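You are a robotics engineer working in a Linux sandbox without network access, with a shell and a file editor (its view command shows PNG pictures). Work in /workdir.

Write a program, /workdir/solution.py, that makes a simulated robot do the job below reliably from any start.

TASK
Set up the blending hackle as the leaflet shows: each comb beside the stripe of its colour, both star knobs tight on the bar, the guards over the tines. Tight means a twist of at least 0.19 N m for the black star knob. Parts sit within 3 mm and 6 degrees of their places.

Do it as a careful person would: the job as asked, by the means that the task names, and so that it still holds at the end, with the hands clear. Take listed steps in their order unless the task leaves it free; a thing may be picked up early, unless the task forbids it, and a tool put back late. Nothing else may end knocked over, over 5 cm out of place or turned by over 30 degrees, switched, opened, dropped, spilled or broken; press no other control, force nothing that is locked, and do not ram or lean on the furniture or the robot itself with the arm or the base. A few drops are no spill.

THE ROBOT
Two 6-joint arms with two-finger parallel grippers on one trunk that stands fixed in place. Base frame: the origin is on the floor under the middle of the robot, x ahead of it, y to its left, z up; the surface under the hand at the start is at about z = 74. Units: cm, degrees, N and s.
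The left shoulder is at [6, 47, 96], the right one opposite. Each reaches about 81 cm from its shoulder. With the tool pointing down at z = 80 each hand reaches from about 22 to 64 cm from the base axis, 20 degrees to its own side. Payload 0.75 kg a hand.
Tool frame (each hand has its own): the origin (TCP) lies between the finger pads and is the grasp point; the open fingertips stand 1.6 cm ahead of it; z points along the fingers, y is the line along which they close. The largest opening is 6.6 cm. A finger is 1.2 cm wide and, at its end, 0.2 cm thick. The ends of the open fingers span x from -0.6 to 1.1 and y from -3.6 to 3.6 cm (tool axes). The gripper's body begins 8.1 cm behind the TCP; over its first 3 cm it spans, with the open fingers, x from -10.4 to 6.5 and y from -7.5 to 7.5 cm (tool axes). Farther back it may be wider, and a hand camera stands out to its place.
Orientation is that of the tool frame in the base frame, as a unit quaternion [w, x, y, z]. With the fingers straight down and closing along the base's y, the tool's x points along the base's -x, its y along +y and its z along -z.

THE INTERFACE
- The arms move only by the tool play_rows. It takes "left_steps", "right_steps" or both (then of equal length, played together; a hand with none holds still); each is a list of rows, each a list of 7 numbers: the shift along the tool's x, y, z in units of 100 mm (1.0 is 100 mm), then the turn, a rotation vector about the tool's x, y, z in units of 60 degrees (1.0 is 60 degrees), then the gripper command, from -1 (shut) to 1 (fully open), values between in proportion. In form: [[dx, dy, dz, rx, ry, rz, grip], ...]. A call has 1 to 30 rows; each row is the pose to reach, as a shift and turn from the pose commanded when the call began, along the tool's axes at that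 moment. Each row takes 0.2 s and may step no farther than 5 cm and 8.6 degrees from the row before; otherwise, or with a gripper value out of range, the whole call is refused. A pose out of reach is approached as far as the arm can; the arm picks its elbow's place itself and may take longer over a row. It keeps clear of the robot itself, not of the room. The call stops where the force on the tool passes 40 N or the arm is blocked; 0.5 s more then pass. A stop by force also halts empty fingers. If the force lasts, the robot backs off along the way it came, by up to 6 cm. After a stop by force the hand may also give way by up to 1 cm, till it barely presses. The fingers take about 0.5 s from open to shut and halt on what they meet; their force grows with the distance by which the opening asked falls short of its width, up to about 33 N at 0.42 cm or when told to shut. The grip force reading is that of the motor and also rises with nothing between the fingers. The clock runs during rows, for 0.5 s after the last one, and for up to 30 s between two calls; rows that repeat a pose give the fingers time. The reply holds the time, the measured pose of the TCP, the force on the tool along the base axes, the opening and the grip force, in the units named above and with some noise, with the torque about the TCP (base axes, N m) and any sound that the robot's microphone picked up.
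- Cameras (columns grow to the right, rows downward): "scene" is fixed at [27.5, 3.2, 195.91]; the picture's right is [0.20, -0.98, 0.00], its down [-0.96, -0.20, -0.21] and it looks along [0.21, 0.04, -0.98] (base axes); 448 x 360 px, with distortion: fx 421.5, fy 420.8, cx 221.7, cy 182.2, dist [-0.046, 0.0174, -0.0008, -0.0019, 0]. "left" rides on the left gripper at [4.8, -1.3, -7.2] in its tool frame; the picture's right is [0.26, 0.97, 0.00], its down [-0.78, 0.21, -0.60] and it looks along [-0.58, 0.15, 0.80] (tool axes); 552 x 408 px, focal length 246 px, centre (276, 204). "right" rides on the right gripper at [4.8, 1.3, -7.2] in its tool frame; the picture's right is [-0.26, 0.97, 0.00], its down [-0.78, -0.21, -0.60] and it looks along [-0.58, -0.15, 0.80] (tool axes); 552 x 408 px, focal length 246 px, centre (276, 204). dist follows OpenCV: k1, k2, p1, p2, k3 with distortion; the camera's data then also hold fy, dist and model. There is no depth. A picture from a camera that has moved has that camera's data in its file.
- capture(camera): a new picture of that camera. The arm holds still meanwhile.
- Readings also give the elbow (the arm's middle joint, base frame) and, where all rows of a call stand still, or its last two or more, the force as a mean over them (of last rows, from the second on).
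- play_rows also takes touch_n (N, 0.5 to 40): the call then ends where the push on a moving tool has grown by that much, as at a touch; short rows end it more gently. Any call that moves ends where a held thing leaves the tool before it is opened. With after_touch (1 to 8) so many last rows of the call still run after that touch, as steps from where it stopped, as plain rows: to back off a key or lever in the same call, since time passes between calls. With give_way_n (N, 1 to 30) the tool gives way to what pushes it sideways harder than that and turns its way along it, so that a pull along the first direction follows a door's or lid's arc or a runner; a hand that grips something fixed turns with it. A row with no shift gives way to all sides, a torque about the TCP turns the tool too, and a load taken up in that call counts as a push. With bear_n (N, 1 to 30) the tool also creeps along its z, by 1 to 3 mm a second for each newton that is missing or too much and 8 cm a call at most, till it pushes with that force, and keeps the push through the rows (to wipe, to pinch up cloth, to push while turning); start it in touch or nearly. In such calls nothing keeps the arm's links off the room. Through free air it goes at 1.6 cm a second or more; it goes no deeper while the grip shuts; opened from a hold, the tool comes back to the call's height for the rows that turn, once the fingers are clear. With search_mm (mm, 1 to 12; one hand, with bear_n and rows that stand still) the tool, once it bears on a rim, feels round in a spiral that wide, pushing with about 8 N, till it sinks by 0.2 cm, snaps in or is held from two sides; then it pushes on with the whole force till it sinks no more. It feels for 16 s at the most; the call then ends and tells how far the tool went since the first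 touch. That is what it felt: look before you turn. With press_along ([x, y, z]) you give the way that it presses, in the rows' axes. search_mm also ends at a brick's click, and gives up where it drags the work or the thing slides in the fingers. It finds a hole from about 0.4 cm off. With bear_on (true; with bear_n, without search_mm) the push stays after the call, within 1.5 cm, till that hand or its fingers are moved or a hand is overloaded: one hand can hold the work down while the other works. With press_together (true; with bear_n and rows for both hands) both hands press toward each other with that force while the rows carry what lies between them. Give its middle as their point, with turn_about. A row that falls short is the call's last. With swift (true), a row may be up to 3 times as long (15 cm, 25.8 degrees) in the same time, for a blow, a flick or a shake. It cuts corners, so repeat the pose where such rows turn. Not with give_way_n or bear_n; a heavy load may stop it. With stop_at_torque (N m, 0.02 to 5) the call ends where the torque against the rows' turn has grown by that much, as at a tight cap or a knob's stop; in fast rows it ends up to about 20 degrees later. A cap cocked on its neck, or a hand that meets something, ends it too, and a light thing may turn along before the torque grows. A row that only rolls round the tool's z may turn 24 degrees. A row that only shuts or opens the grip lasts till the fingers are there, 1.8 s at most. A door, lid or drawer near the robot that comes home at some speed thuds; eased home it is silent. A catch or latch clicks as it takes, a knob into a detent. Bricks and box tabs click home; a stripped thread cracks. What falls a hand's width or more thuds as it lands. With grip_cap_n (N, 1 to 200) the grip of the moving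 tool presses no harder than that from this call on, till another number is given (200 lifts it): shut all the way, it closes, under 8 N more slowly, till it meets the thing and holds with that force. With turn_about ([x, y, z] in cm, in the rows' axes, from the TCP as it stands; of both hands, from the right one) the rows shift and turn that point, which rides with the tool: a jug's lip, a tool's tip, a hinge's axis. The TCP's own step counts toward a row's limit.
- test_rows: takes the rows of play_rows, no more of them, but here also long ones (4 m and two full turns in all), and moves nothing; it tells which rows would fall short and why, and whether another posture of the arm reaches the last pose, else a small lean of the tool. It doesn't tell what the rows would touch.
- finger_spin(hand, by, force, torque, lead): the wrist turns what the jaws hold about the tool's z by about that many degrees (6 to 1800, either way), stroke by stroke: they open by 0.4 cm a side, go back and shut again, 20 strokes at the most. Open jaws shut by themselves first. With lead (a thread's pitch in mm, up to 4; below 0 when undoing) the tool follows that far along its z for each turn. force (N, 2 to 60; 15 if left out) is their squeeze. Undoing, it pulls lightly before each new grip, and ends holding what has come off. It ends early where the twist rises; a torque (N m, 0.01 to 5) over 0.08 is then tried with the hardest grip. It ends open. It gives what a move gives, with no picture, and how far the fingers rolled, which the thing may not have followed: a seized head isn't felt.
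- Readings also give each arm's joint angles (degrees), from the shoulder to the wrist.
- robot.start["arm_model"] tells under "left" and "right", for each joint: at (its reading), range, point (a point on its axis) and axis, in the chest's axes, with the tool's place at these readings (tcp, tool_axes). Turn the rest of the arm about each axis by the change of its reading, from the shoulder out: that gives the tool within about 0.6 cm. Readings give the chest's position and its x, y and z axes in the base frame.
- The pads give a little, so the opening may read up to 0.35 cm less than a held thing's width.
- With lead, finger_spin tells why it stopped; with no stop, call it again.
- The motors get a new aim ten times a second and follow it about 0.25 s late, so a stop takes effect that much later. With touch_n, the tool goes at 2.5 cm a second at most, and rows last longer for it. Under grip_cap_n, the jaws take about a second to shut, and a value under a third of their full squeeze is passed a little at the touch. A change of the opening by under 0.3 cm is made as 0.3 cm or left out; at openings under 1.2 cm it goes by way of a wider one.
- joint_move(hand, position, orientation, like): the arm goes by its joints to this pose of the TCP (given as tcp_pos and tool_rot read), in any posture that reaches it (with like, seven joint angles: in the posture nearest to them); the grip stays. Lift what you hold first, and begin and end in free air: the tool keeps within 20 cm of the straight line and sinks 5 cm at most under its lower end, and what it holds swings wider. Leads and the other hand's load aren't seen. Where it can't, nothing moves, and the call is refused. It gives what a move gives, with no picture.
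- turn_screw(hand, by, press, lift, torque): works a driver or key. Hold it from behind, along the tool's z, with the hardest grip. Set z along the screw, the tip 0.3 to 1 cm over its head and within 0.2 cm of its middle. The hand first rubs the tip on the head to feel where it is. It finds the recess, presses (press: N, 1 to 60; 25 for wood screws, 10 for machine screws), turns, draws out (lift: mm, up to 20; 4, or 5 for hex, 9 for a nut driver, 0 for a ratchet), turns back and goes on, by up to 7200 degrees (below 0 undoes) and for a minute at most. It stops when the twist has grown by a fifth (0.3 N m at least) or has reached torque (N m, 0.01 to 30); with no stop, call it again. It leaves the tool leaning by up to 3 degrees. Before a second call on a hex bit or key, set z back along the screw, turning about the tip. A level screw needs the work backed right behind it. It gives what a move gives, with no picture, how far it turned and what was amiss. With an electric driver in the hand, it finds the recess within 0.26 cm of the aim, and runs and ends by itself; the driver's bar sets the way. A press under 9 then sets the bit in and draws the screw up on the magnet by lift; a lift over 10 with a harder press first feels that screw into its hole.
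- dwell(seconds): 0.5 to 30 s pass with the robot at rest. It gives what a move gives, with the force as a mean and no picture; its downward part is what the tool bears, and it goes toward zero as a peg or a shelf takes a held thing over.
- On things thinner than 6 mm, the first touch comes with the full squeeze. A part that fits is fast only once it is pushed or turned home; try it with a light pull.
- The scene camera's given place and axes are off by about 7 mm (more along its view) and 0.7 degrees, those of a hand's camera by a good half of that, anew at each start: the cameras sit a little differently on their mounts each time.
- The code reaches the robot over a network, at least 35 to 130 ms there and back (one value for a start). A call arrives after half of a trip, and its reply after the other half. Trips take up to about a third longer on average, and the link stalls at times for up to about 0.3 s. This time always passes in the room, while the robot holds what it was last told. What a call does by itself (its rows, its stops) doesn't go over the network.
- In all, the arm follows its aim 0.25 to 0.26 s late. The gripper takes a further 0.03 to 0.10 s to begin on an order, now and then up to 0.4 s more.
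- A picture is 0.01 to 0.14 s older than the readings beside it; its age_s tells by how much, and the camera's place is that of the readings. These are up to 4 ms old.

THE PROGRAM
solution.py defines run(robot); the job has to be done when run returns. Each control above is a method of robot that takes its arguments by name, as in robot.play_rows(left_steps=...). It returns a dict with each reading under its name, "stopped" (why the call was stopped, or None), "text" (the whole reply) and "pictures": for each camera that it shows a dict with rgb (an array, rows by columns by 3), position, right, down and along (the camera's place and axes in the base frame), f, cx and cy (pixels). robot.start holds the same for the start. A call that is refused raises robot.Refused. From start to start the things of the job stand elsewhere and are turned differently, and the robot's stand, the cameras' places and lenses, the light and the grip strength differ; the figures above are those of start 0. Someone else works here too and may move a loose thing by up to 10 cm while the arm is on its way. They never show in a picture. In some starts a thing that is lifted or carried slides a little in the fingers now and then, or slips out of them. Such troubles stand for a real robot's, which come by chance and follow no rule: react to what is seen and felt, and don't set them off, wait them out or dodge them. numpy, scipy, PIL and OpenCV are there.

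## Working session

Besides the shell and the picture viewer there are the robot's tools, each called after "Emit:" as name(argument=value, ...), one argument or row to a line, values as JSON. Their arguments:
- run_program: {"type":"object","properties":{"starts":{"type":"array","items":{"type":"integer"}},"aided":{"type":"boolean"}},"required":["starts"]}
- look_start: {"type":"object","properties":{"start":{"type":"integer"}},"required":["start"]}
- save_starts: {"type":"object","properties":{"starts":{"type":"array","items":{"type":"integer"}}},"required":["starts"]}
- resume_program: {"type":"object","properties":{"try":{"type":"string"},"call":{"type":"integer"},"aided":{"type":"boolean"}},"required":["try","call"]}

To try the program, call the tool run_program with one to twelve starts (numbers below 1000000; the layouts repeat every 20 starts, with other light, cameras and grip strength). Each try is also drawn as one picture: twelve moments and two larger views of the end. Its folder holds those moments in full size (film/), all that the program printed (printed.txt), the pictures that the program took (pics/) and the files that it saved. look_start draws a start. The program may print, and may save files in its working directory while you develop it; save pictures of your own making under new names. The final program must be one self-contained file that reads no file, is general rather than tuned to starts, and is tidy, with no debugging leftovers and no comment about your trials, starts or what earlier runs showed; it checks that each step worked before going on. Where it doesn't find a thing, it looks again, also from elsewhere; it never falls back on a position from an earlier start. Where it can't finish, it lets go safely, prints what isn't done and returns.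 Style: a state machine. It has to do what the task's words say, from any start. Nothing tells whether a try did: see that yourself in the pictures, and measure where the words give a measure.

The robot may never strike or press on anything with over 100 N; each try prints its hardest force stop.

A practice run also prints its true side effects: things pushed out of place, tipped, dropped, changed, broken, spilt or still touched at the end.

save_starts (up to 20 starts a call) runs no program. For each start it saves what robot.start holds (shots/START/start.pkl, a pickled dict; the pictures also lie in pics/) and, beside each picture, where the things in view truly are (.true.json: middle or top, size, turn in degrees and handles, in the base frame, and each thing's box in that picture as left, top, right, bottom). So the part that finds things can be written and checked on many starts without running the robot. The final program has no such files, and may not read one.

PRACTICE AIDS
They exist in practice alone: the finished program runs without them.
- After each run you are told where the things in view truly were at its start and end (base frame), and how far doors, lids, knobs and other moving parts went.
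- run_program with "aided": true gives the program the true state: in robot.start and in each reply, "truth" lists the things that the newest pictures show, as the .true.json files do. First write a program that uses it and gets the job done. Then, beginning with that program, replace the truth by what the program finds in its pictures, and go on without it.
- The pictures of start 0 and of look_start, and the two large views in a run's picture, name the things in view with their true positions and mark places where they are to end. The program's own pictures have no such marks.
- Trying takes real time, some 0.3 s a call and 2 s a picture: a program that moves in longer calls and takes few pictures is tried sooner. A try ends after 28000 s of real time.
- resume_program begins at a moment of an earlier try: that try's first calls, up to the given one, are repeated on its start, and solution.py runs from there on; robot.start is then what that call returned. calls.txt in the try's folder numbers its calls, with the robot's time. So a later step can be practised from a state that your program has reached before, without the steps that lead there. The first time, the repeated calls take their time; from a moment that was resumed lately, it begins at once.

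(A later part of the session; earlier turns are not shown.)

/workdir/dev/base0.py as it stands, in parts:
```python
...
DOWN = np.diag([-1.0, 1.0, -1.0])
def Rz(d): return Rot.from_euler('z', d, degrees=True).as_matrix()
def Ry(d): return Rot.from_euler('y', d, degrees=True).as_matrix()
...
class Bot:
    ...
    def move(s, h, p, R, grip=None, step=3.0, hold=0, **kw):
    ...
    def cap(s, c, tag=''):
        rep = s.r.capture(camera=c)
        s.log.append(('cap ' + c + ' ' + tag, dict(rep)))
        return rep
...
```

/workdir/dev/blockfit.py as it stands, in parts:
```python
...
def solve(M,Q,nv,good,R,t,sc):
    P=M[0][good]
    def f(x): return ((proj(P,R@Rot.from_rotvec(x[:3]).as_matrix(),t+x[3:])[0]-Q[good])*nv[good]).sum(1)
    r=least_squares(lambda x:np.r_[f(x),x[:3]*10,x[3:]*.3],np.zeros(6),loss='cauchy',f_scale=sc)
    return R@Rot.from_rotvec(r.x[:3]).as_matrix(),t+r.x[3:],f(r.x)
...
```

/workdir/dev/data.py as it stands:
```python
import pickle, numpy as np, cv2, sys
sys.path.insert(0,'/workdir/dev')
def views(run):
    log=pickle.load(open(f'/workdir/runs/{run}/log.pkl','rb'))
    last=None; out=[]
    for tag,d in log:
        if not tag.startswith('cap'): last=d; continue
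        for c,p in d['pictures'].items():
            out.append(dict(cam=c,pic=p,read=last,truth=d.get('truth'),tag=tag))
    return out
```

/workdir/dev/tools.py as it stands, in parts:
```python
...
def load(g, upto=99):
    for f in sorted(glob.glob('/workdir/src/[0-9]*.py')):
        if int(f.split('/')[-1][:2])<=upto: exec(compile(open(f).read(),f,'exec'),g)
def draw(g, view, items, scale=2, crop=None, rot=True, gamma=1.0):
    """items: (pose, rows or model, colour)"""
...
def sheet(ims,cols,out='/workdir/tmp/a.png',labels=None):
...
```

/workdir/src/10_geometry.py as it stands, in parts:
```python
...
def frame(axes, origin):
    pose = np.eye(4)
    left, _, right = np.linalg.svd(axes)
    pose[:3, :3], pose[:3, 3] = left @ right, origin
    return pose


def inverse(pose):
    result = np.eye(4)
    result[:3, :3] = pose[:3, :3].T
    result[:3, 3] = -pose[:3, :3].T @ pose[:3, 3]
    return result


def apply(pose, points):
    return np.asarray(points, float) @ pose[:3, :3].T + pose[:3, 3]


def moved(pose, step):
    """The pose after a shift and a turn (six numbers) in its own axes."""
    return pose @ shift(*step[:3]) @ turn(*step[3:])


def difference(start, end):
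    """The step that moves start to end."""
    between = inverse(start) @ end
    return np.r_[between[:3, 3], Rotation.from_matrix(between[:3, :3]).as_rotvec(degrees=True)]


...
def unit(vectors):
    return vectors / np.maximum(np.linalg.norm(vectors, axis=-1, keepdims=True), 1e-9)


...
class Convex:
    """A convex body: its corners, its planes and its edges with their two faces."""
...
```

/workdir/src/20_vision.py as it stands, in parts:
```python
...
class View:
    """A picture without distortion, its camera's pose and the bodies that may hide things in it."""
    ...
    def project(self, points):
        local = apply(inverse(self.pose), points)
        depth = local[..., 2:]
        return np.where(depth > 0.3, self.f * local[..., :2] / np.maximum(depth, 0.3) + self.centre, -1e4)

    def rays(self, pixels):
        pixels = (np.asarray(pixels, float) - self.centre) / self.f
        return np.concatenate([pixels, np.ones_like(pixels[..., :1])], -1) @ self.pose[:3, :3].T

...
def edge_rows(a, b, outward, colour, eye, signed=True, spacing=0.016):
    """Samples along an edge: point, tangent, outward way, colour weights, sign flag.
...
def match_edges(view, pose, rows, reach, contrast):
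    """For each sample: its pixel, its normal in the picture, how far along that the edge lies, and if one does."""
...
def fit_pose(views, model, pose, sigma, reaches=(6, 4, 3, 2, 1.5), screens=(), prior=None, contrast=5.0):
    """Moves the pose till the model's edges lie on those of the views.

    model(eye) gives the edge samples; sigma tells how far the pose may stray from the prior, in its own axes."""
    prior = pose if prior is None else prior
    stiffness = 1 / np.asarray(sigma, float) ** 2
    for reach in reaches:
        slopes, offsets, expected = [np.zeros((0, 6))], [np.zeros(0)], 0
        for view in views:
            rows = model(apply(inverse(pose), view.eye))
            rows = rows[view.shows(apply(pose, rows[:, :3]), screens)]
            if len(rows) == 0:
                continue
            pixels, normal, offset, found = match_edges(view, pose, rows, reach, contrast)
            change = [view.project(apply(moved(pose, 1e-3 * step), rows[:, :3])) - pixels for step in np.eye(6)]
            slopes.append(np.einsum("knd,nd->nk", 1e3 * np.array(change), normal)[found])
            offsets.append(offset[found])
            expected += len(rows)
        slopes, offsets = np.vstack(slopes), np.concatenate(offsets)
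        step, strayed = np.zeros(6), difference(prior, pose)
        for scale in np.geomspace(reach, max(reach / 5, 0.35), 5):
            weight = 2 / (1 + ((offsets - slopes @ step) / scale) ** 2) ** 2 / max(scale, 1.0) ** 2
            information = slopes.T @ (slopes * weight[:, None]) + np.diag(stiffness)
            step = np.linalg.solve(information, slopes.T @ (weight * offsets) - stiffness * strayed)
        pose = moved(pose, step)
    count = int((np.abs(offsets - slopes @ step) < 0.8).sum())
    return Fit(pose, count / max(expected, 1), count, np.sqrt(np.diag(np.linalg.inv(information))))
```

View /workdir/tmp/a.png

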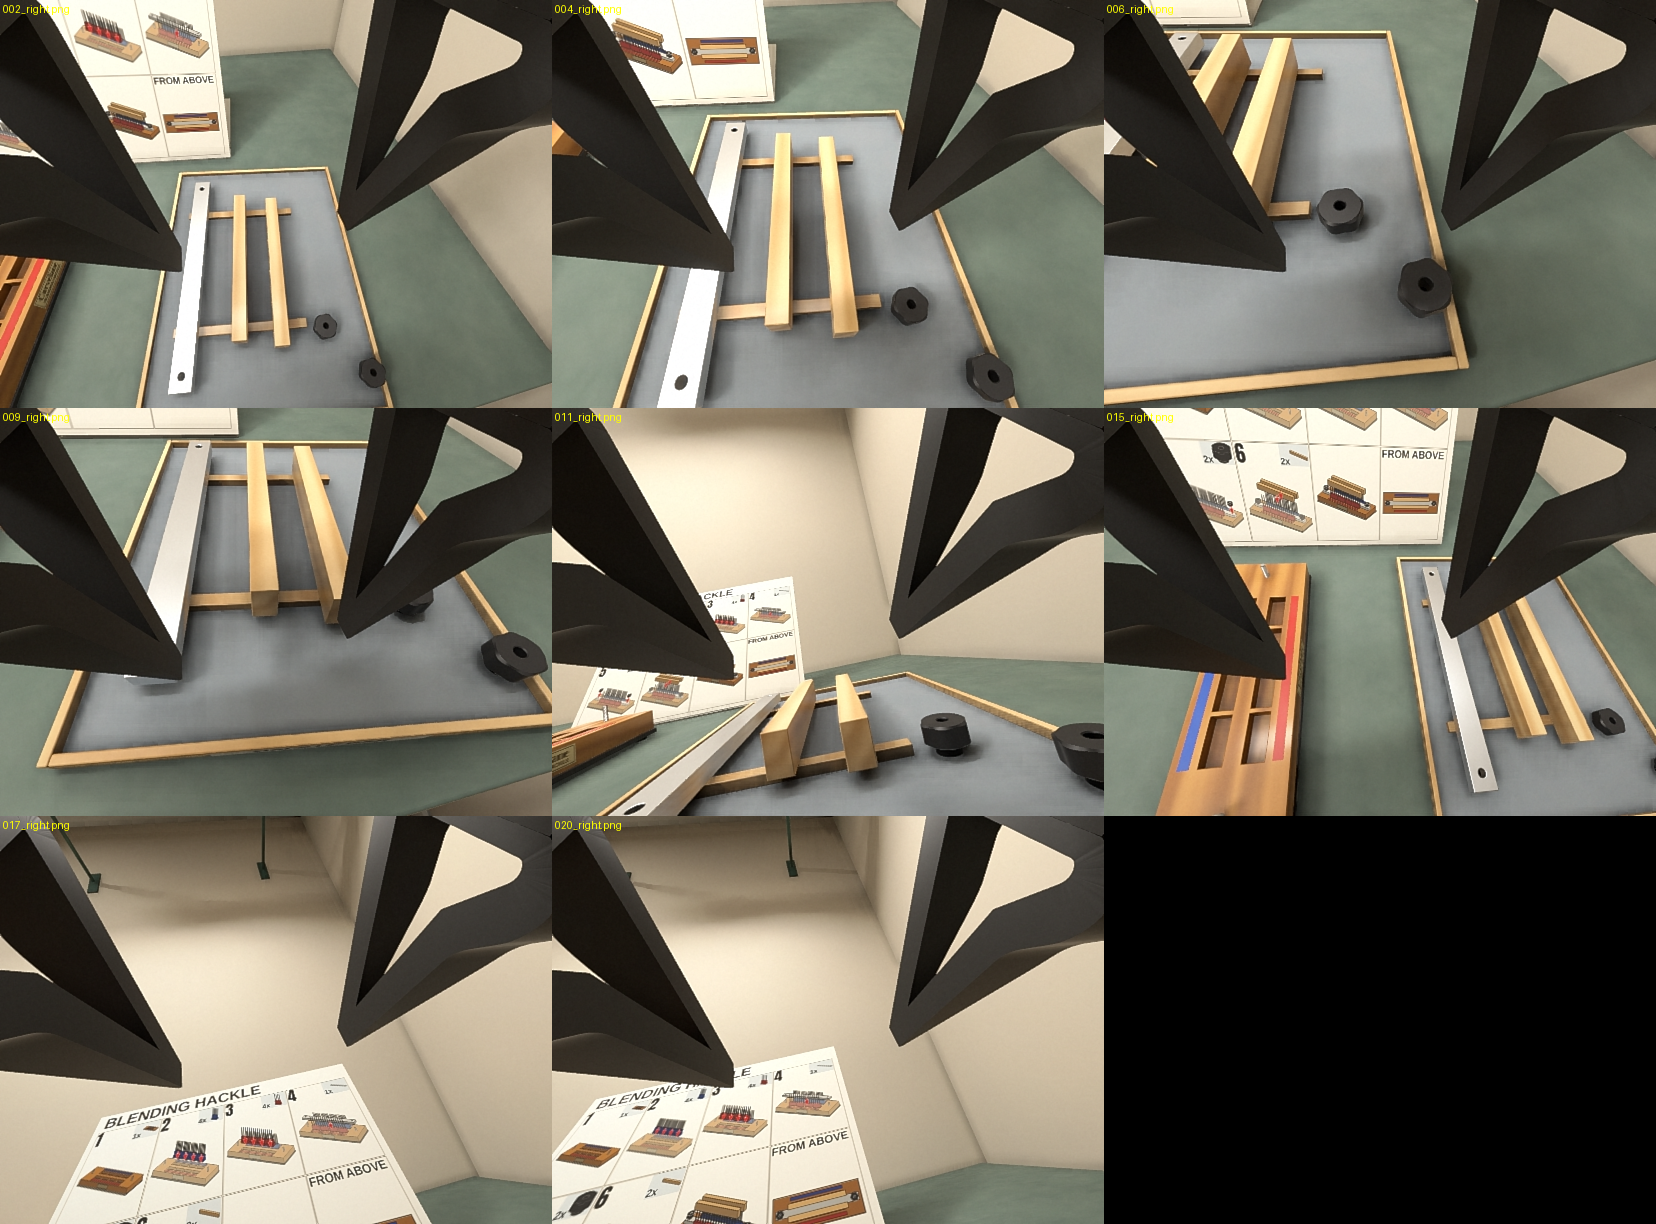

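View /workdir/tmp/b.png

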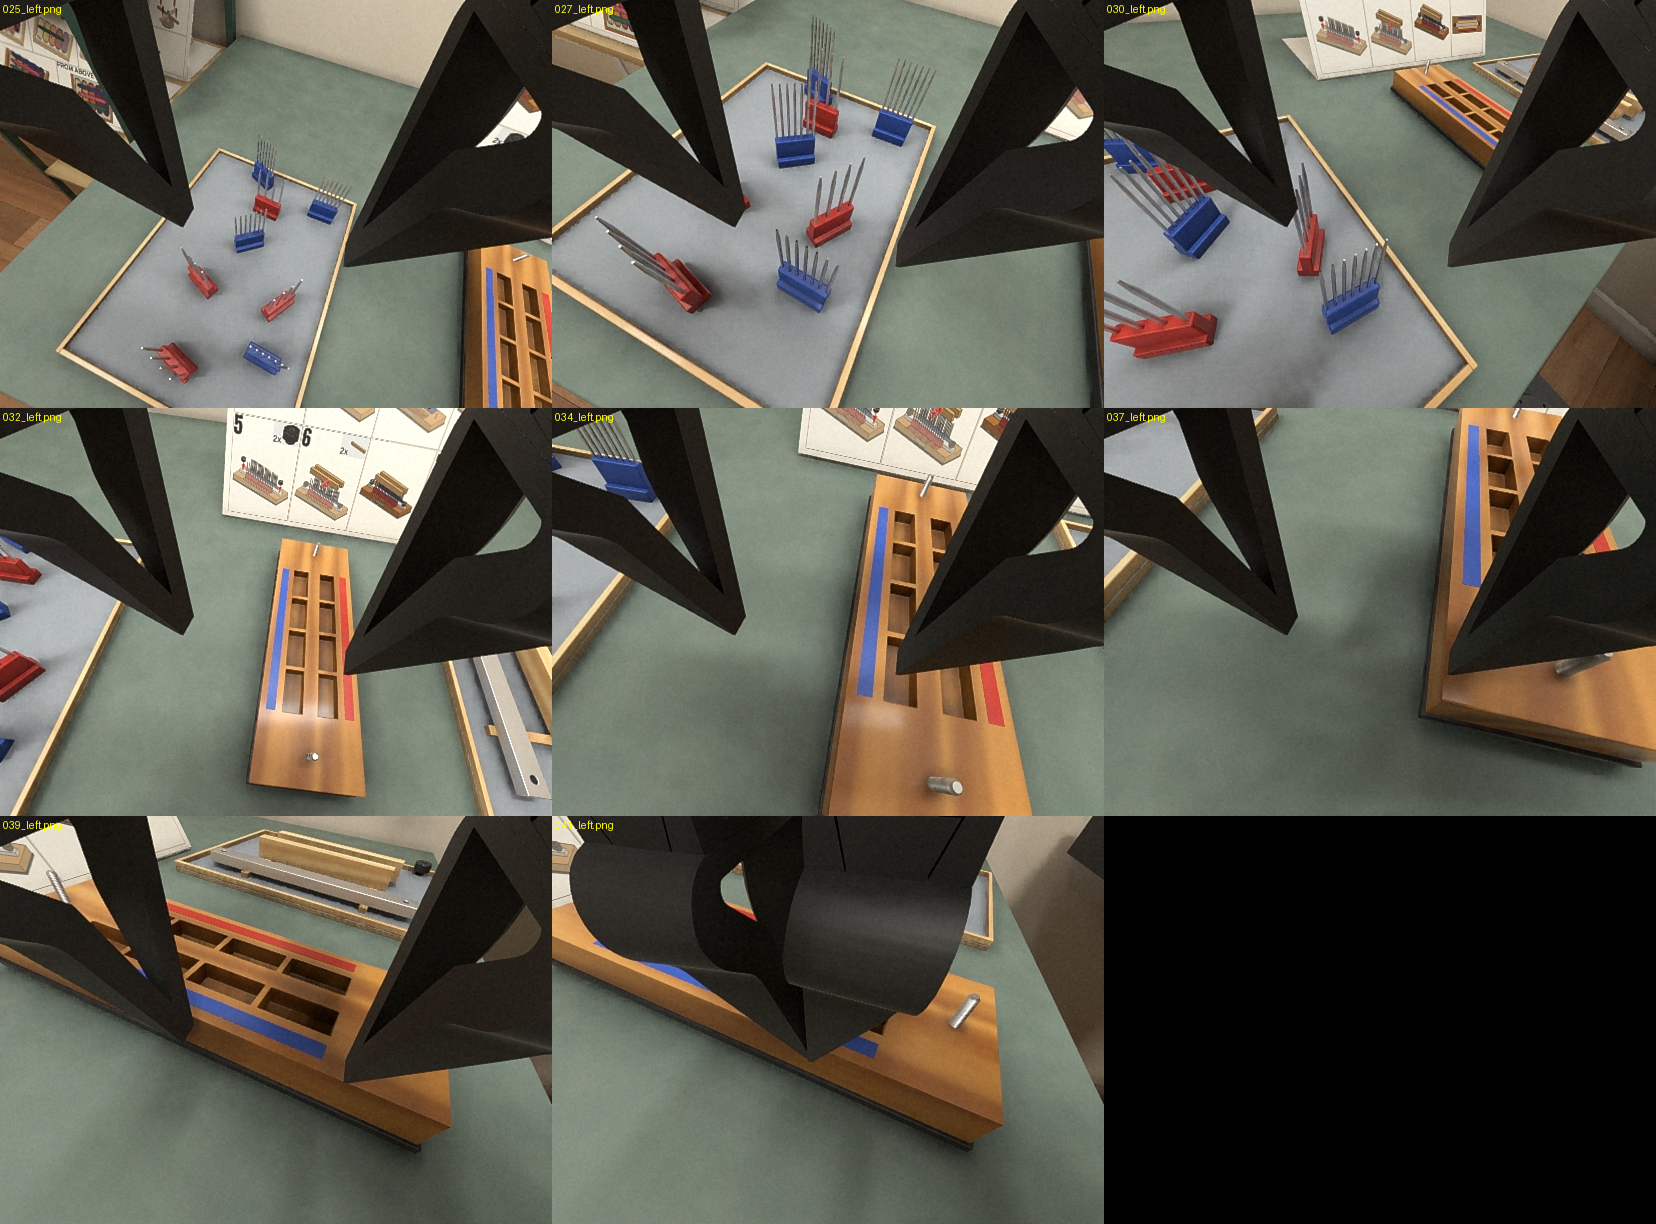

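```bash
cd /workdir; cat > dev/ex5.py <<'EOF'

def run(robot):
    b = Bot(robot)
    R = Rz(55) @ DOWN
    b.move('right', [41, -11, 90], R, grip=-1)
    b.move('right', [42, -10, 78], R)
    for y in (-8, -6, -4, -2, 0, 2, 4, 6):
        rep = b.move('right', [42, y, 78], R, step=0.5, hold=2)
        if rep['stopped']: break
    b.cap('right')
    b.move('right', [42, y - 2, 78], R)
    b.move('right', [40, -10, 95], R)
    b.cap('scene')
EOF
cat dev/base0.py dev/ex5.py > solution.py
```

```text
(no output)
```

Emit:
run_program(
  starts=[0],
)

```text
start 0: the program ran to its end; ended at 19 s after 14 calls; force stops 0; side effects: none; picture: runs/007_start0/film.png
truly, at the start (base frame, cm): hackle block middle [55.4, -0.4, 76.8], turned -6.0 degrees; fine blue comb middle [67.7, 37.7, 79.2], turned 63.0 degrees; fine blue comb middle [56.2, 35.3, 79.2], turned 127.0 degrees; fine blue comb middle [43.9, 28.5, 79.2], turned -96.0 degrees; fine blue comb middle [65.0, 26.8, 79.2], turned -91.0 degrees; coarse red comb middle [62.3, 35.0, 79.2], turned -95.0 degrees; coarse red comb middle [49.0, 38.6, 79.2], turned -115.0 degrees; coarse red comb middle [49.7, 28.7, 79.2], turned 145.0 degrees; coarse red comb middle [40.4, 36.9, 79.2], turned 72.0 degrees; clamp bar middle [53.8, -22.5, 75.9], turned -8.0 degrees; tine guard middle [53.0, -28.5, 76.6], turned -8.0 degrees; tine guard middle [51.6, -32.9, 76.6], turned -8.0 degrees; black star knob middle [37.7, -40.5, 75.5], turned 33.0 degrees; black star knob middle [43.0, -37.0, 75.5], turned -30.0 degrees; hackle bar tray middle [52.6, -30.9, 74.6], turned -98.0 degrees
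truly, at the end (base frame, cm): hackle block middle [56.0, 1.6, 76.8], turned -15.0 degrees; fine blue comb middle [67.7, 37.7, 79.2], turned 63.0 degrees; fine blue comb middle [56.2, 35.3, 79.2], turned 127.0 degrees; fine blue comb middle [43.9, 28.5, 79.2], turned -96.0 degrees; fine blue comb middle [65.0, 26.8, 79.2], turned -91.0 degrees; coarse red comb middle [62.3, 35.0, 79.2], turned -95.0 degrees; coarse red comb middle [49.0, 38.6, 79.2], turned -115.0 degrees; coarse red comb middle [49.7, 28.7, 79.2], turned 145.0 degrees; coarse red comb middle [40.4, 36.9, 79.2], turned 72.0 degrees; clamp bar middle [53.8, -22.5, 75.9], turned -8.0 degrees; tine guard middle [53.0, -28.5, 76.6], turned -8.0 degrees; tine guard middle [51.6, -32.9, 76.6], turned -8.0 degrees; black star knob middle [37.7, -40.5, 75.5], turned 33.0 degrees; black star knob middle [43.0, -37.0, 75.5], turned -30.0 degrees; hackle bar tray middle [52.6, -30.9, 74.6], turned -98.0 degrees
```

```bash
cd /workdir; cut -c1-170 runs/007_start0/log.txt; cat runs/007_start0/printed.txt
```

```text
right cmd [ 41. -11.  90.] err [-0.46 -0.37 -0.08] [-0.9  0.7  0.1] F [-7.0, -7.2, -0.3] None q [46.0, 32.6, 0.0, 73.3, -0.2, 75.3, -9.1] pics [] clock 2.0 dt 1.4
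right cmd [ 42. -10.  78.] err [-0.21 -0.12  0.34] [-0.3  0.1  0.2] F [2.1, 2.0, 3.0] None q [45.9, 44.8, 0.0, 74.6, -0.1, 60.9, -9.3] pics [] clock 3.6 dt 1.1
right cmd [42. -8. 78.] err [-0.24 -0.45  0.09] [-0.6  0.3  0.2] F [-8.0, -8.5, 0.1] None q [47.2, 47.6, 0.0, 69.7, -0.1, 63.4, -8.0] pics [] clock 5.4 dt 1.3
right cmd [42. -6. 78.] err [-0.1  -0.45 -0.12] [-0.6  0.3  0.2] F [-7.9, -10.4, 2.5] None q [48.5, 51.1, 0.0, 63.2, -0.1, 66.5, -6.7] pics [] clock 7.2 dt 1.4
right cmd [42. -4. 78.] err [-0.18 -0.44 -0.13] [-0.6  0.5  0.2] F [-8.6, -10.9, 2.1] None q [50.0, 54.5, 0.0, 56.4, -0.1, 69.9, -5.2] pics [] clock 9.0 dt 1.2
right cmd [42. -2. 78.] err [ 0.04 -0.82  0.02] [-1.1  0.7  0. ] F [-12.9, -16.8, 4.8] None q [50.9, 58.6, 0.0, 47.9, -0.2, 74.8, -4.1] pics [] clock 10.8 dt 1.8
right cmd [42. -0. 78.] err [ 0.54 -1.47  0.16] [-1.5  0.7 -0.7] F [-14.9, -21.6, 7.5] None q [51.4, 63.8, 0.0, 37.2, -0.4, 80.7, -2.9] pics [] clock 12.6 dt 2.2
right cmd [42.  2. 78.] err [ 0.9  -2.01  0.5 ] [-1.   0.2 -1.1] F [-13.4, -22.0, 4.0] None q [52.0, 69.6, 0.0, 25.0, -0.4, 86.5, -1.9] pics [] clock 14.0 dt 1.8
right cmd [42.  4. 78.] err [ 0.13 -2.72  1.17] [ 0.3 -0.9 -0.3] F [-4.4, -6.1, 12.8] None q [53.3, 68.8, 0.0, 25.4, -0.4, 85.1, -1.4] pics [] clock 15.0 dt 1.1
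right cmd [42.  6. 78.] err [ 0.17 -4.66  1.18] [ 0.3 -0.8 -0.2] F [-8.7, -14.5, 9.4] None q [53.3, 69.5, 0.0, 23.9, -0.4, 85.9, -1.3] pics [] clock 15.8 dt 0.9
right cmd [42.  4. 78.] err [-0.48 -3.67  0.89] [ 1.  -1.2  0.3] F [2.5, 5.0, 0.6] None q [53.2, 61.9, 0.0, 39.7, -0.3, 76.9, -2.1] pics [] clock 16.7 dt 0.9
right cmd [ 40. -10.  95.] err [-0.54 -4.36 -0.88] [-0.6  0.5  0.2] F [7.2, 8.8, 0.1] None q [44.4, 24.4, 0.0, 78.7, -0.2, 77.8, -10.8] pics [] clock 18.9 dt 1.5
```

View /workdir/runs/007_start0/film.png

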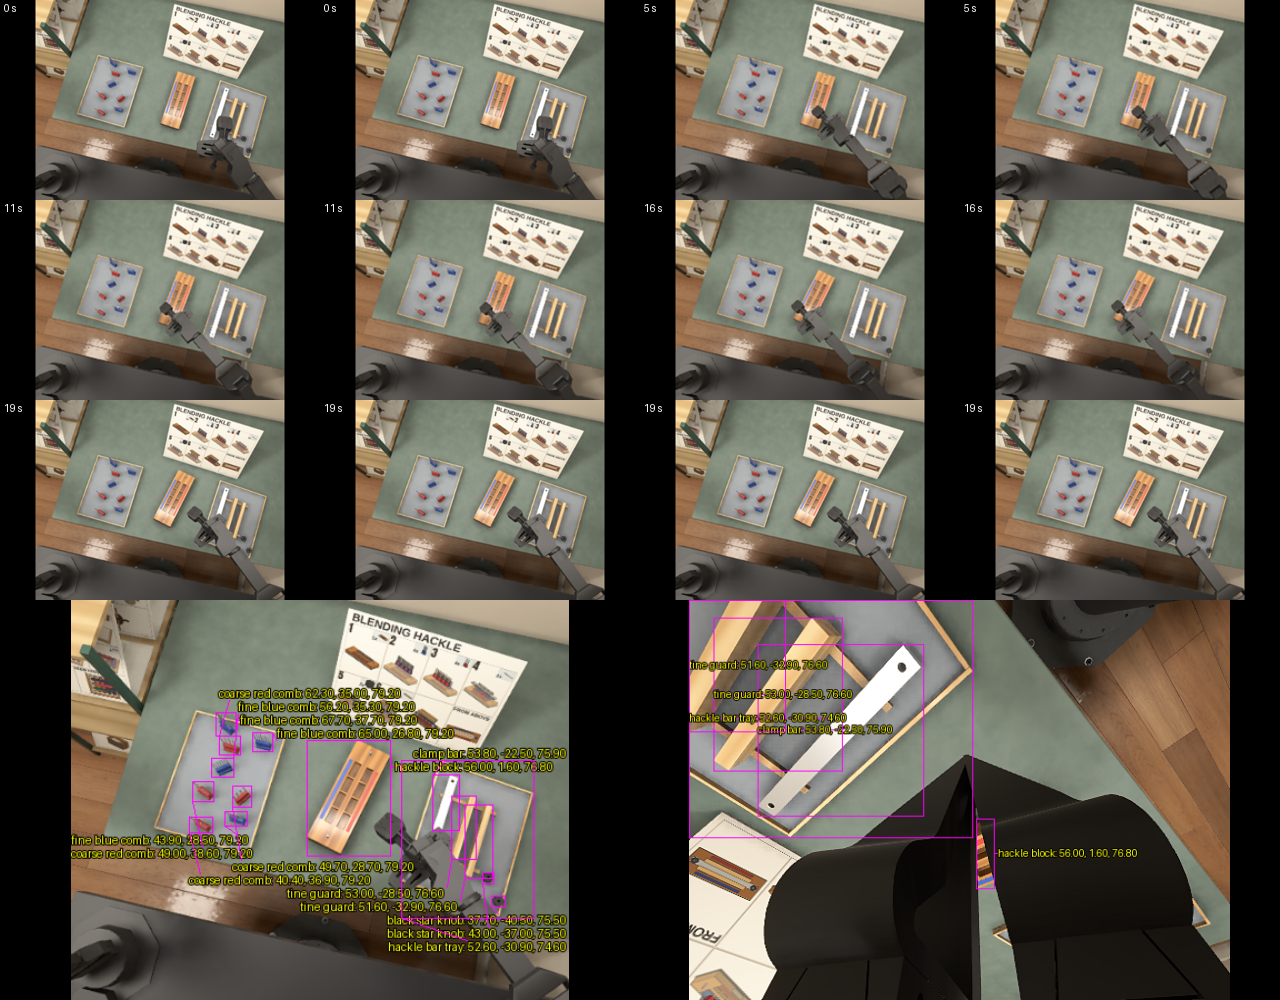

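```bash
cd /workdir; cat > dev/ex5.py <<'EOF'

def run(robot):
    b = Bot(robot)
    c = np.array([41.7, -5.2, 0]) + Rz(-29) @ [4, 0, 0]
    def P(a): return c + Rz(-29 + a) @ [-15.5, 5.5, 77.2]
    R = Rz(-65) @ Ry(-25) @ DOWN
    b.move('left', P(-14) + [0, 0, 12], R, grip=-1)
    b.move('left', P(-14), R)
    for a in range(-8, 50, 6):
        rep = b.move('left', P(a), R, step=0.4, hold=2)
        if rep['stopped']: break
    b.move('left', P(a - 14), R)
    b.move('left', P(a - 14) + [0, 5, 15], R)
EOF
cat dev/base0.py dev/ex5.py > solution.py
```

```text
(no output)
```

Emit:
run_program(
  starts=[11],
)

```text
start 11: the program ran to its end; ended at 24 s after 13 calls; force stops 1, the hardest at 40 N; side effects: none; picture: runs/008_start11/film.png
truly, at the start (base frame, cm): hackle block middle [41.7, -5.2, 76.8], turned -29.0 degrees; fine blue comb middle [51.2, 41.3, 79.2], turned 152.0 degrees; fine blue comb middle [41.4, 37.5, 79.2], turned 66.0 degrees; fine blue comb middle [36.9, 26.3, 79.2], turned 64.0 degrees; fine blue comb middle [51.3, 27.2, 79.2], turned 167.0 degrees; coarse red comb middle [48.5, 33.0, 79.2], turned 8.0 degrees; coarse red comb middle [38.1, 44.7, 79.2], turned 18.0 degrees; coarse red comb middle [45.5, 26.7, 79.2], turned 106.0 degrees; coarse red comb middle [31.6, 30.0, 79.2], turned -93.0 degrees; clamp bar middle [42.3, -26.5, 75.9], turned -5.0 degrees; tine guard middle [39.1, -32.5, 76.6], turned 1.0 degrees; tine guard middle [39.2, -38.0, 76.6], turned 1.0 degrees; black star knob middle [33.9, -46.0, 75.5], turned 120.0 degrees; black star knob middle [47.0, -42.4, 75.5], turned -111.0 degrees; hackle comb tray middle [38.9, 35.0, 74.6], turned -83.0 degrees; hackle bar tray middle [39.2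, -35.0, 74.6], turned -89.0 degrees
truly, at the end (base frame, cm): hackle block middle [41.3, -10.1, 76.8], turned -14.0 degrees; fine blue comb middle [51.2, 41.3, 79.2], turned 152.0 degrees; fine blue comb middle [41.4, 37.5, 79.2], turned 66.0 degrees; fine blue comb middle [36.9, 26.3, 79.2], turned 64.0 degrees; fine blue comb middle [51.3, 27.2, 79.2], turned 167.0 degrees; coarse red comb middle [38.1, 44.7, 79.2], turned 18.0 degrees; coarse red comb middle [45.5, 26.7, 79.2], turned 106.0 degrees; coarse red comb middle [31.6, 30.0, 79.2], turned -93.0 degrees; clamp bar middle [42.3, -26.5, 75.9], turned -5.0 degrees; tine guard middle [39.1, -32.5, 76.6], turned 1.0 degrees; tine guard middle [39.2, -38.0, 76.6], turned 1.0 degrees; black star knob middle [33.9, -46.0, 75.5], turned 120.0 degrees; black star knob middle [47.0, -42.4, 75.5], turned -111.0 degrees; hackle comb tray middle [38.9, 35.0, 74.6], turned -83.0 degrees; hackle bar tray middle [39.2, -35.0, 74.6], turned -89.0 degrees; hackle leaflet middle [71.5, -9.4, 87.3], turned -84.0 degrees
```

```bash
cd /workdir; cut -c1-170 runs/008_start11/log.txt
```

```text
left cmd [37.61  7.45 89.2 ] err [-0.05 -0.03  0.51] [ 0.5  0.  -0.1] F [0.9, -1.9, 3.4] None q [48.9, 20.6, 0.0, 97.6, 10.5, 38.6, -23.2] pics [] clock 2.5 dt 1.6
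left cmd [37.61  7.45 77.2 ] err [-0.03 -0.11  0.85] [ 0.3 -0.1  0. ] F [2.0, -1.3, 3.6] None q [48.9, 33.7, 0.0, 101.9, 18.3, 21.4, -31.9] pics [] clock 3.9 dt 0.9
left cmd [36.13  6.58 77.2 ] err [ 0.12 -0.06  0.58] [ 0.2  0.  -0.2] F [1.9, -0.4, 3.0] None q [50.9, 33.8, 0.0, 102.4, 17.0, 20.4, -29.1] pics [] clock 5.9 dt 1.3
left cmd [34.75  5.56 77.2 ] err [0.06 0.07 0.41] [ 0.3 -0.  -0. ] F [1.1, -1.6, 2.5] None q [53.2, 33.9, 0.0, 102.8, 14.6, 19.7, -24.6] pics [] clock 7.9 dt 1.3
left cmd [33.48  4.4  77.2 ] err [1.11 1.09 0.37] [0.6 0.1 1.5] F [-0.6, 9.9, 5.7] None q [53.9, 33.9, 0.0, 102.8, 11.5, 19.6, -19.7] pics [] clock 9.9 dt 1.7
left cmd [32.33  3.11 77.2 ] err [2.25 2.37 0.37] [1.4 0.1 2.6] F [-8.8, 27.0, 16.0] None q [54.3, 34.0, 0.0, 102.3, 8.1, 20.4, -15.2] pics [] clock 11.9 dt 1.9
left cmd [31.33  1.71 77.2 ] err [2.86 2.54 0.41] [1.1 0.1 3.6] F [-1.8, 21.0, 12.7] None q [55.9, 34.9, 0.0, 100.4, 5.2, 21.1, -10.1] pics [] clock 13.9 dt 2.2
left cmd [30.48  0.21 77.2 ] err [3.18 2.49 0.48] [ 1.2 -0.   3.9] F [-1.8, 21.2, 12.8] None q [57.7, 36.1, 0.0, 97.8, 2.5, 22.3, -5.8] pics [] clock 15.9 dt 2.1
left cmd [29.8  -1.37 77.2 ] err [3.25 2.43 0.51] [1.2 0.1 3.6] F [-2.4, 21.6, 14.5] None q [59.4, 37.6, 0.0, 94.7, 0.6, 23.9, -2.5] pics [] clock 17.9 dt 2.3
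left cmd [29.28 -3.01 77.2 ] err [3.28 2.32 0.52] [1.3 0.  3.6] F [-2.3, 21.8, 15.2] None q [61.1, 39.4, 0.0, 90.9, -1.1, 25.9, 0.3] pics [] clock 19.9 dt 2.3
left cmd [28.93 -4.7  77.2 ] err [3.59 3.17 0.53] [ 1.4 -0.   3.8] F [-0.1, -1.0, -0.8] stopped in row 5 (left hand): the force on the tool passed its limit at 40 N (the 
left cmd [30.01 -0.84 77.2 ] err [ 3.12  3.38 -0.25] [2.4 0.4 3.6] F [4.7, -9.2, -5.9] None q [58.4, 37.2, 0.0, 97.1, 1.4, 23.0, -4.5] pics [] clock 22.3 dt 0.6
left cmd [30.01  4.16 92.2 ] err [2.67 2.92 0.01] [2.1 0.3 3.5] F [1.6, -3.9, -3.9] None q [55.5, 14.4, 0.0, 101.3, 2.7, 41.5, -7.9] pics [] clock 24.1 dt 1.1
```

```bash
cd /workdir
cat > dev/fingerfit.py <<'EOF'
import sys; sys.path.insert(0,'dev')
from tools import *; load(globals(),20)
from data import views
from kin0 import quat_R
def finger(P,side,w):
    x0,hw,zt,t0,fa,fb,so,si,fa2,fb2=P
    pts=[]
    for h in(0,3.5):
        for y,a,b in((w/2+si*h,fa,fb),(w/2+t0+so*h,fa2,fb2)):
            for x in(x0+hw+a*h,x0-hw-b*h): pts.append([x,side*y,zt-h])
    return Convex(pts)
items=[]
for s in range(20):
    d=pickle.load(open(f'shots/{s}/start.pkl','rb'))
    for h in('left','right'): items.append(((s,h),d['pictures'][h],d))
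for v in views('006_start0')[-7:]+views('006_start8')[-7:]: items.append(((0 if len(items)<47 else 8,'left'),v['pic'],v['read']))
C={'left':np.array([[0.2563,-0.7758,-0.5765,4.858],[0.9666,0.2055,0.1531,-1.2],[0,-0.5965,0.8026,-7.1375],[0,0,0,1]]),'right':np.array([[-0.2562,-0.7756,-0.5769,4.865],[0.9666,-0.2054,-0.1531,1.263],[0,-0.5969,0.8024,-7.223],[0,0,0,1]])}
if __name__=='__main__':
    ims=[];lab=[]
    for k in (40,42,43,44,45,46):
        key,p,d=items[k]; v=View(p,C[key[1]])
        ims.append(draw(globals(),v,[(np.eye(4),[[0,0,0]],(255,0,0))],1.5,(276,160,552,320),gamma=.45)); lab.append(d['left_grip_width'])
    sheet(ims,2,labels=lab)
EOF
python dev/fingerfit.py
```

```text
(no output)
```

View /workdir/tmp/a.png

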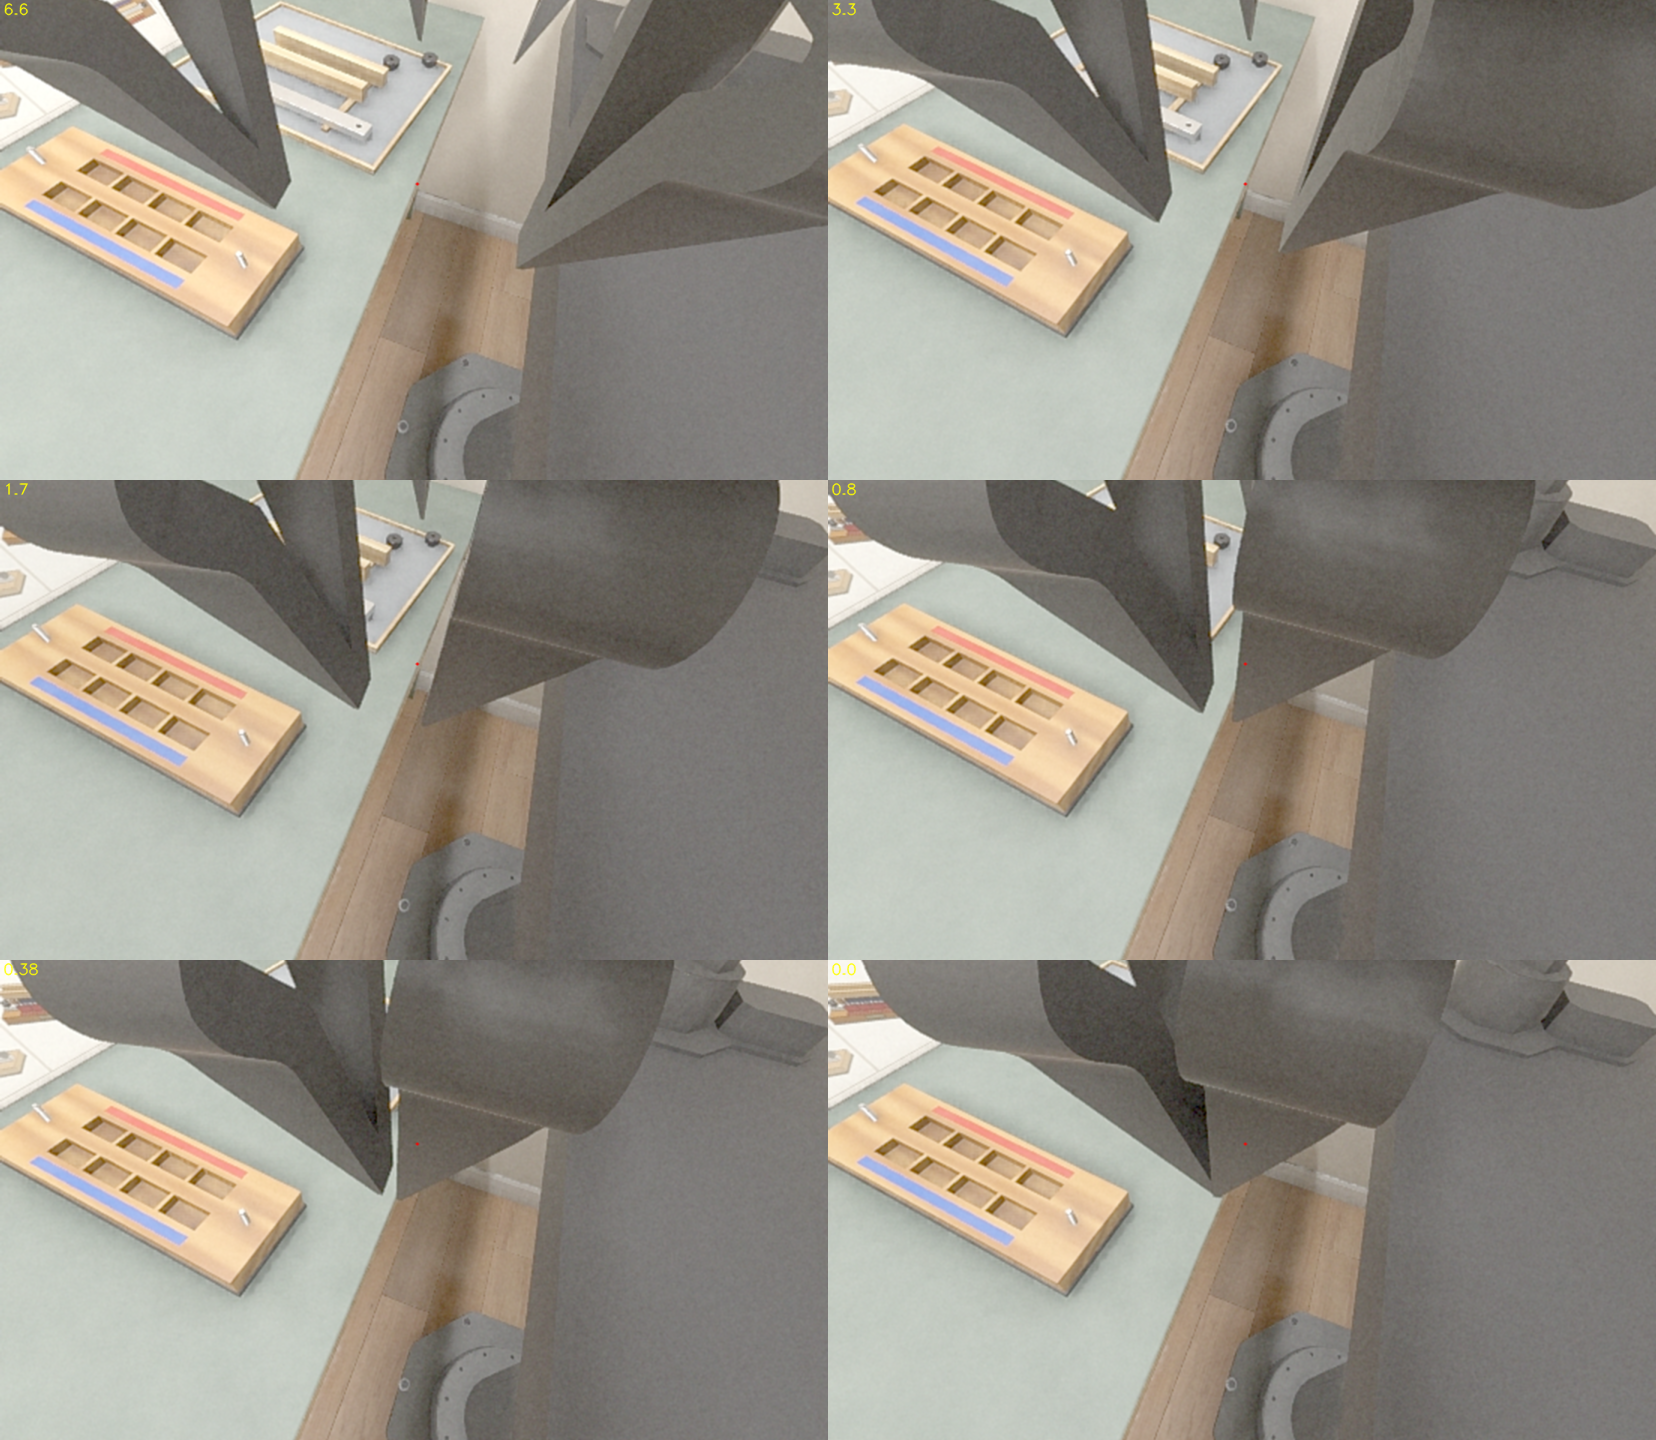

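```bash
cd /workdir; cat > tmp/t.py <<'EOF'
import sys; sys.path.insert(0,'dev')
from fingerfit import *
for h in C: C[h]=frame(C[h][:3,:3],C[h][:3,3])
def model(P,w):
    out=[]
    for s in(1,-1):
        m=np.array([1,s,1]); o=np.array([0,s*w/2,0])
        A=P[0:3]*m+o; B=P[3:6]*m+o
        A2=A+np.array([P[6],s*P[7],-1])*3; B2=B+np.array([P[8],s*P[9],-1])*3
        e=np.array([4.86,0,-7.2])
        out.append(edge_rows(A,A2,[1,0,.6],-GREY,e,spacing=.012)[:24] if 0 else fixed(A,A2,[1,0,.6],24))
        if w>4: out+= [fixed(A,B,[0,-s,.5],8),fixed(B,B2,[-.3,-s,0],20)]
    return np.vstack(out)
def fixed(a,b,o,n):
    t=(np.arange(n)+.5)/n*.9+.05
    return np.c_[a+t[:,None]*(b-a),np.tile(np.r_[unit(b-a),o,-GREY,1],(n,1))]
P=np.array([.8,.05,1.55,-.14,0,1.55,.2,.42,-.31,.08])
keys=sorted(set(k for k,_,_ in items)); poses={k:np.eye(4) for k in keys}
V=[(k,View(p,C[k[1]]),d[k[1]+'_grip_width']) for k,p,d in items]
sig=np.array([.25,.25,.25,.25,.25,.25])
for it in range(9):
    H=np.eye(10)*1; g=np.zeros(10); sh=[]
    for k in keys:
        vs=[(v,w) for kk,v,w in V if kk==k]
        f=fit_pose([vs[0][0]],lambda e:model(P,vs[0][1]),poses[k] if it>4 else np.eye(4),sig,(24,24,16,10,6,4,3,2) if it<5 else (3,2),prior=np.eye(4)); poses[k]=f.pose; sh.append(f.share)
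        J=[];r=[]
        rch=10 if it<2 else 4 if it<5 else 2
        for v,w in vs:
            rows=model(P,w); px,n,off,fo=match_edges(v,f.pose,rows,rch,5)
            ch=[v.project(apply(moved(f.pose,1e-3*s),rows[:,:3]))-px for s in np.eye(6)]+[v.project(apply(f.pose,model(P+1e-3*s,w)[:,:3]))-px for s in np.eye(10)]
            J.append(np.einsum('knd,nd->nk',1e3*np.array(ch),n)[fo]); r.append(off[fo])
        J=np.vstack(J); r=np.concatenate(r); w=2/(1+(r/(rch/4))**2)
        A=J.T@(J*w[:,None]); b=J.T@(w*r); A[:6,:6]+=np.diag(1/sig**2); b[:6]-=difference(np.eye(4),f.pose)/sig**2
        Ai=np.linalg.inv(A[:6,:6]); H+=A[6:,6:]-A[6:,:6]@Ai@A[:6,6:]; g+=b[6:]-A[6:,:6]@Ai@b[:6]
    P=P+np.linalg.solve(H,g); print(P.round(3).tolist(),np.round(np.percentile(sh,[0,10,50]),2))
D=np.array([difference(np.eye(4),poses[k]) for k in keys]); print(D.mean(0),D.std(0),abs(D).max(0)); print(np.round(sh,2))
ims=[];lab=[]
for i in(0,1,2,3,5,7,41,42,44):
    k,v,w=V[i]; ims.append(draw(globals(),v,[(poses[k],lambda e:model(P,w),(255,0,0))],1.5,(276,190,370,200),gamma=.7)); lab.append(k)
sheet(ims,3,labels=lab)
EOF
python tmp/t.py
```

```text
[0.941, 0.039, 1.735, -0.007, -0.026, 1.556, 0.203, 0.426, -0.347, 0.093] [0.79 0.83 0.87]
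[0.951, 0.038, 1.71, -0.018, -0.022, 1.55, 0.202, 0.428, -0.349, 0.094] [0.89 0.95 0.98]
[0.954, 0.039, 1.697, -0.021, -0.017, 1.562, 0.202, 0.427, -0.351, 0.095] [0.88 0.95 0.98]
[0.956, 0.037, 1.692, -0.022, -0.017, 1.563, 0.203, 0.426, -0.35, 0.095] [0.88 0.95 0.98]
[0.958, 0.036, 1.689, -0.021, -0.018, 1.561, 0.203, 0.425, -0.35, 0.094] [0.88 0.95 0.98]
[0.96, 0.034, 1.682, -0.019, -0.018, 1.56, 0.203, 0.426, -0.351, 0.095] [0.88 0.95 0.98]
[0.962, 0.033, 1.678, -0.018, -0.018, 1.558, 0.203, 0.426, -0.352, 0.095] [0.88 0.95 0.98]
[0.963, 0.032, 1.675, -0.017, -0.019, 1.557, 0.203, 0.426, -0.352, 0.095] [0.88 0.95 0.98]
[0.964, 0.031, 1.672, -0.016, -0.019, 1.555, 0.203, 0.425, -0.351, 0.095] [0.88 0.95 0.98]
[ 0.    0.03 -0.   -0.   -0.    0.01] [0.29 0.29 0.37 0.13 0.12 0.21] [0.71 0.65 0.69 0.28 0.29 0.41]
[1.   0.98 0.98 0.96 0.88 0.99 0.96 1.   1.   0.97 0.99 1.   1.   0.96 0.99 0.98 0.99 1.   1.   0.99 0.98 0.95 0.97 1.   0.98 1.   1.   1.   0.98 0.93 0.94 1.   0.99 1.   0.92 0.97 0.95 0.97 0.97
 0.97]
```

View /workdir/tmp/a.png

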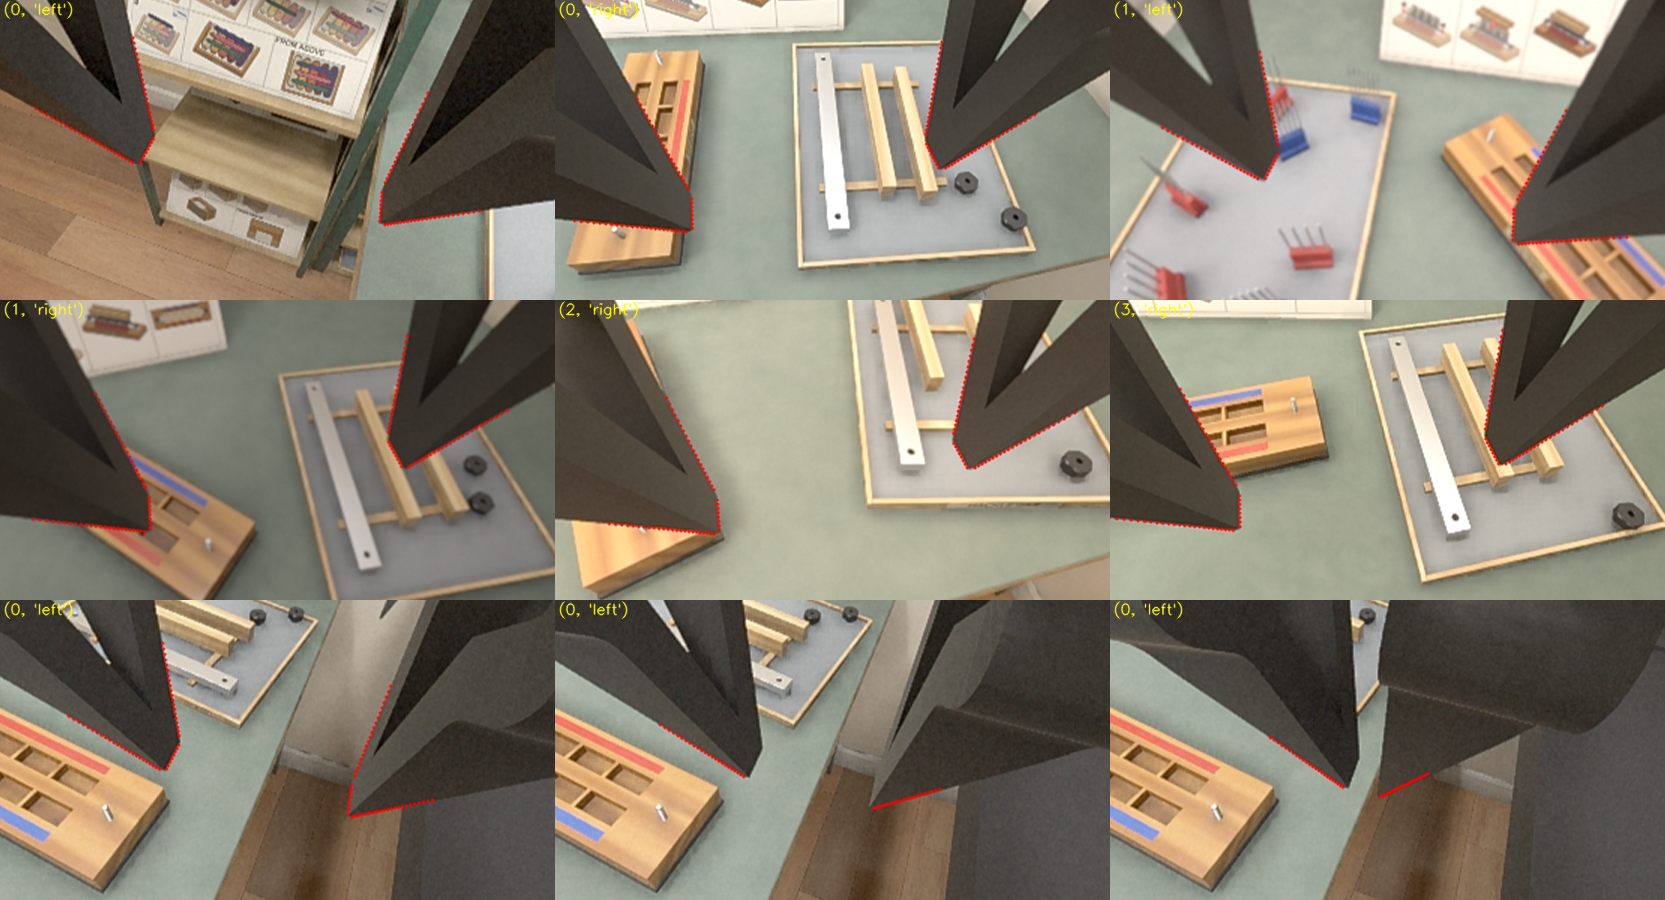

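```bash
cd /workdir; cat >> tmp/t.py <<'EOF'
pickle.dump(poses,open('tmp/mounts.pkl','wb'))
k=(0,'left'); v=View(items[40][1],inverse(poses[k])@C['left'])
def ray(u):
    u=np.array(u,float); px=np.array([276,160])-(u-[414,240])/1.5
    return unit(v.rays(px))
def tri(obs):
    A=[];b=[]
    for w,u in obs:
        r=ray(u); Pm=np.eye(3)-np.outer(r,r); A.append(Pm); b.append(Pm@(v.eye+[0,w/2,0]))
    return np.linalg.lstsq(np.vstack(A),np.concatenate(b),rcond=None)[0]
print(v.eye)
print(tri([(6.6,(665,183)),(3.3,(519,152)),(1.7,(455,137)),(.8,(409,126)),(0,(357,116))]))
print(tri([(3.3,(760,208)),(1.7,(658,187)),(.8,(602,175)),(0,(547,166))]))
print(tri([(1.7,(779,25)),(.8,(707,20)),(0,(627,20))]))
print(tri([(3.3,(675,192)),(1.7,(603,176)),(.8,(562,170)),(0,(520,163))]))
print(tri([(6.6,(517,268)),(3.3,(451,252)),(1.7,(422,245)),(.8,(405,241))]))
EOF
python tmp/t.py | tail -6
```

```text
[ 5.07 -1.76 -7.22]
[ 2.27 -0.5  -4.15]
[ 2.88 -2.4  -4.71]
[ 2.56 -2.53 -5.95]
[ 2.19 -2.3  -3.89]
[ 0.94 -0.02  1.59]
```

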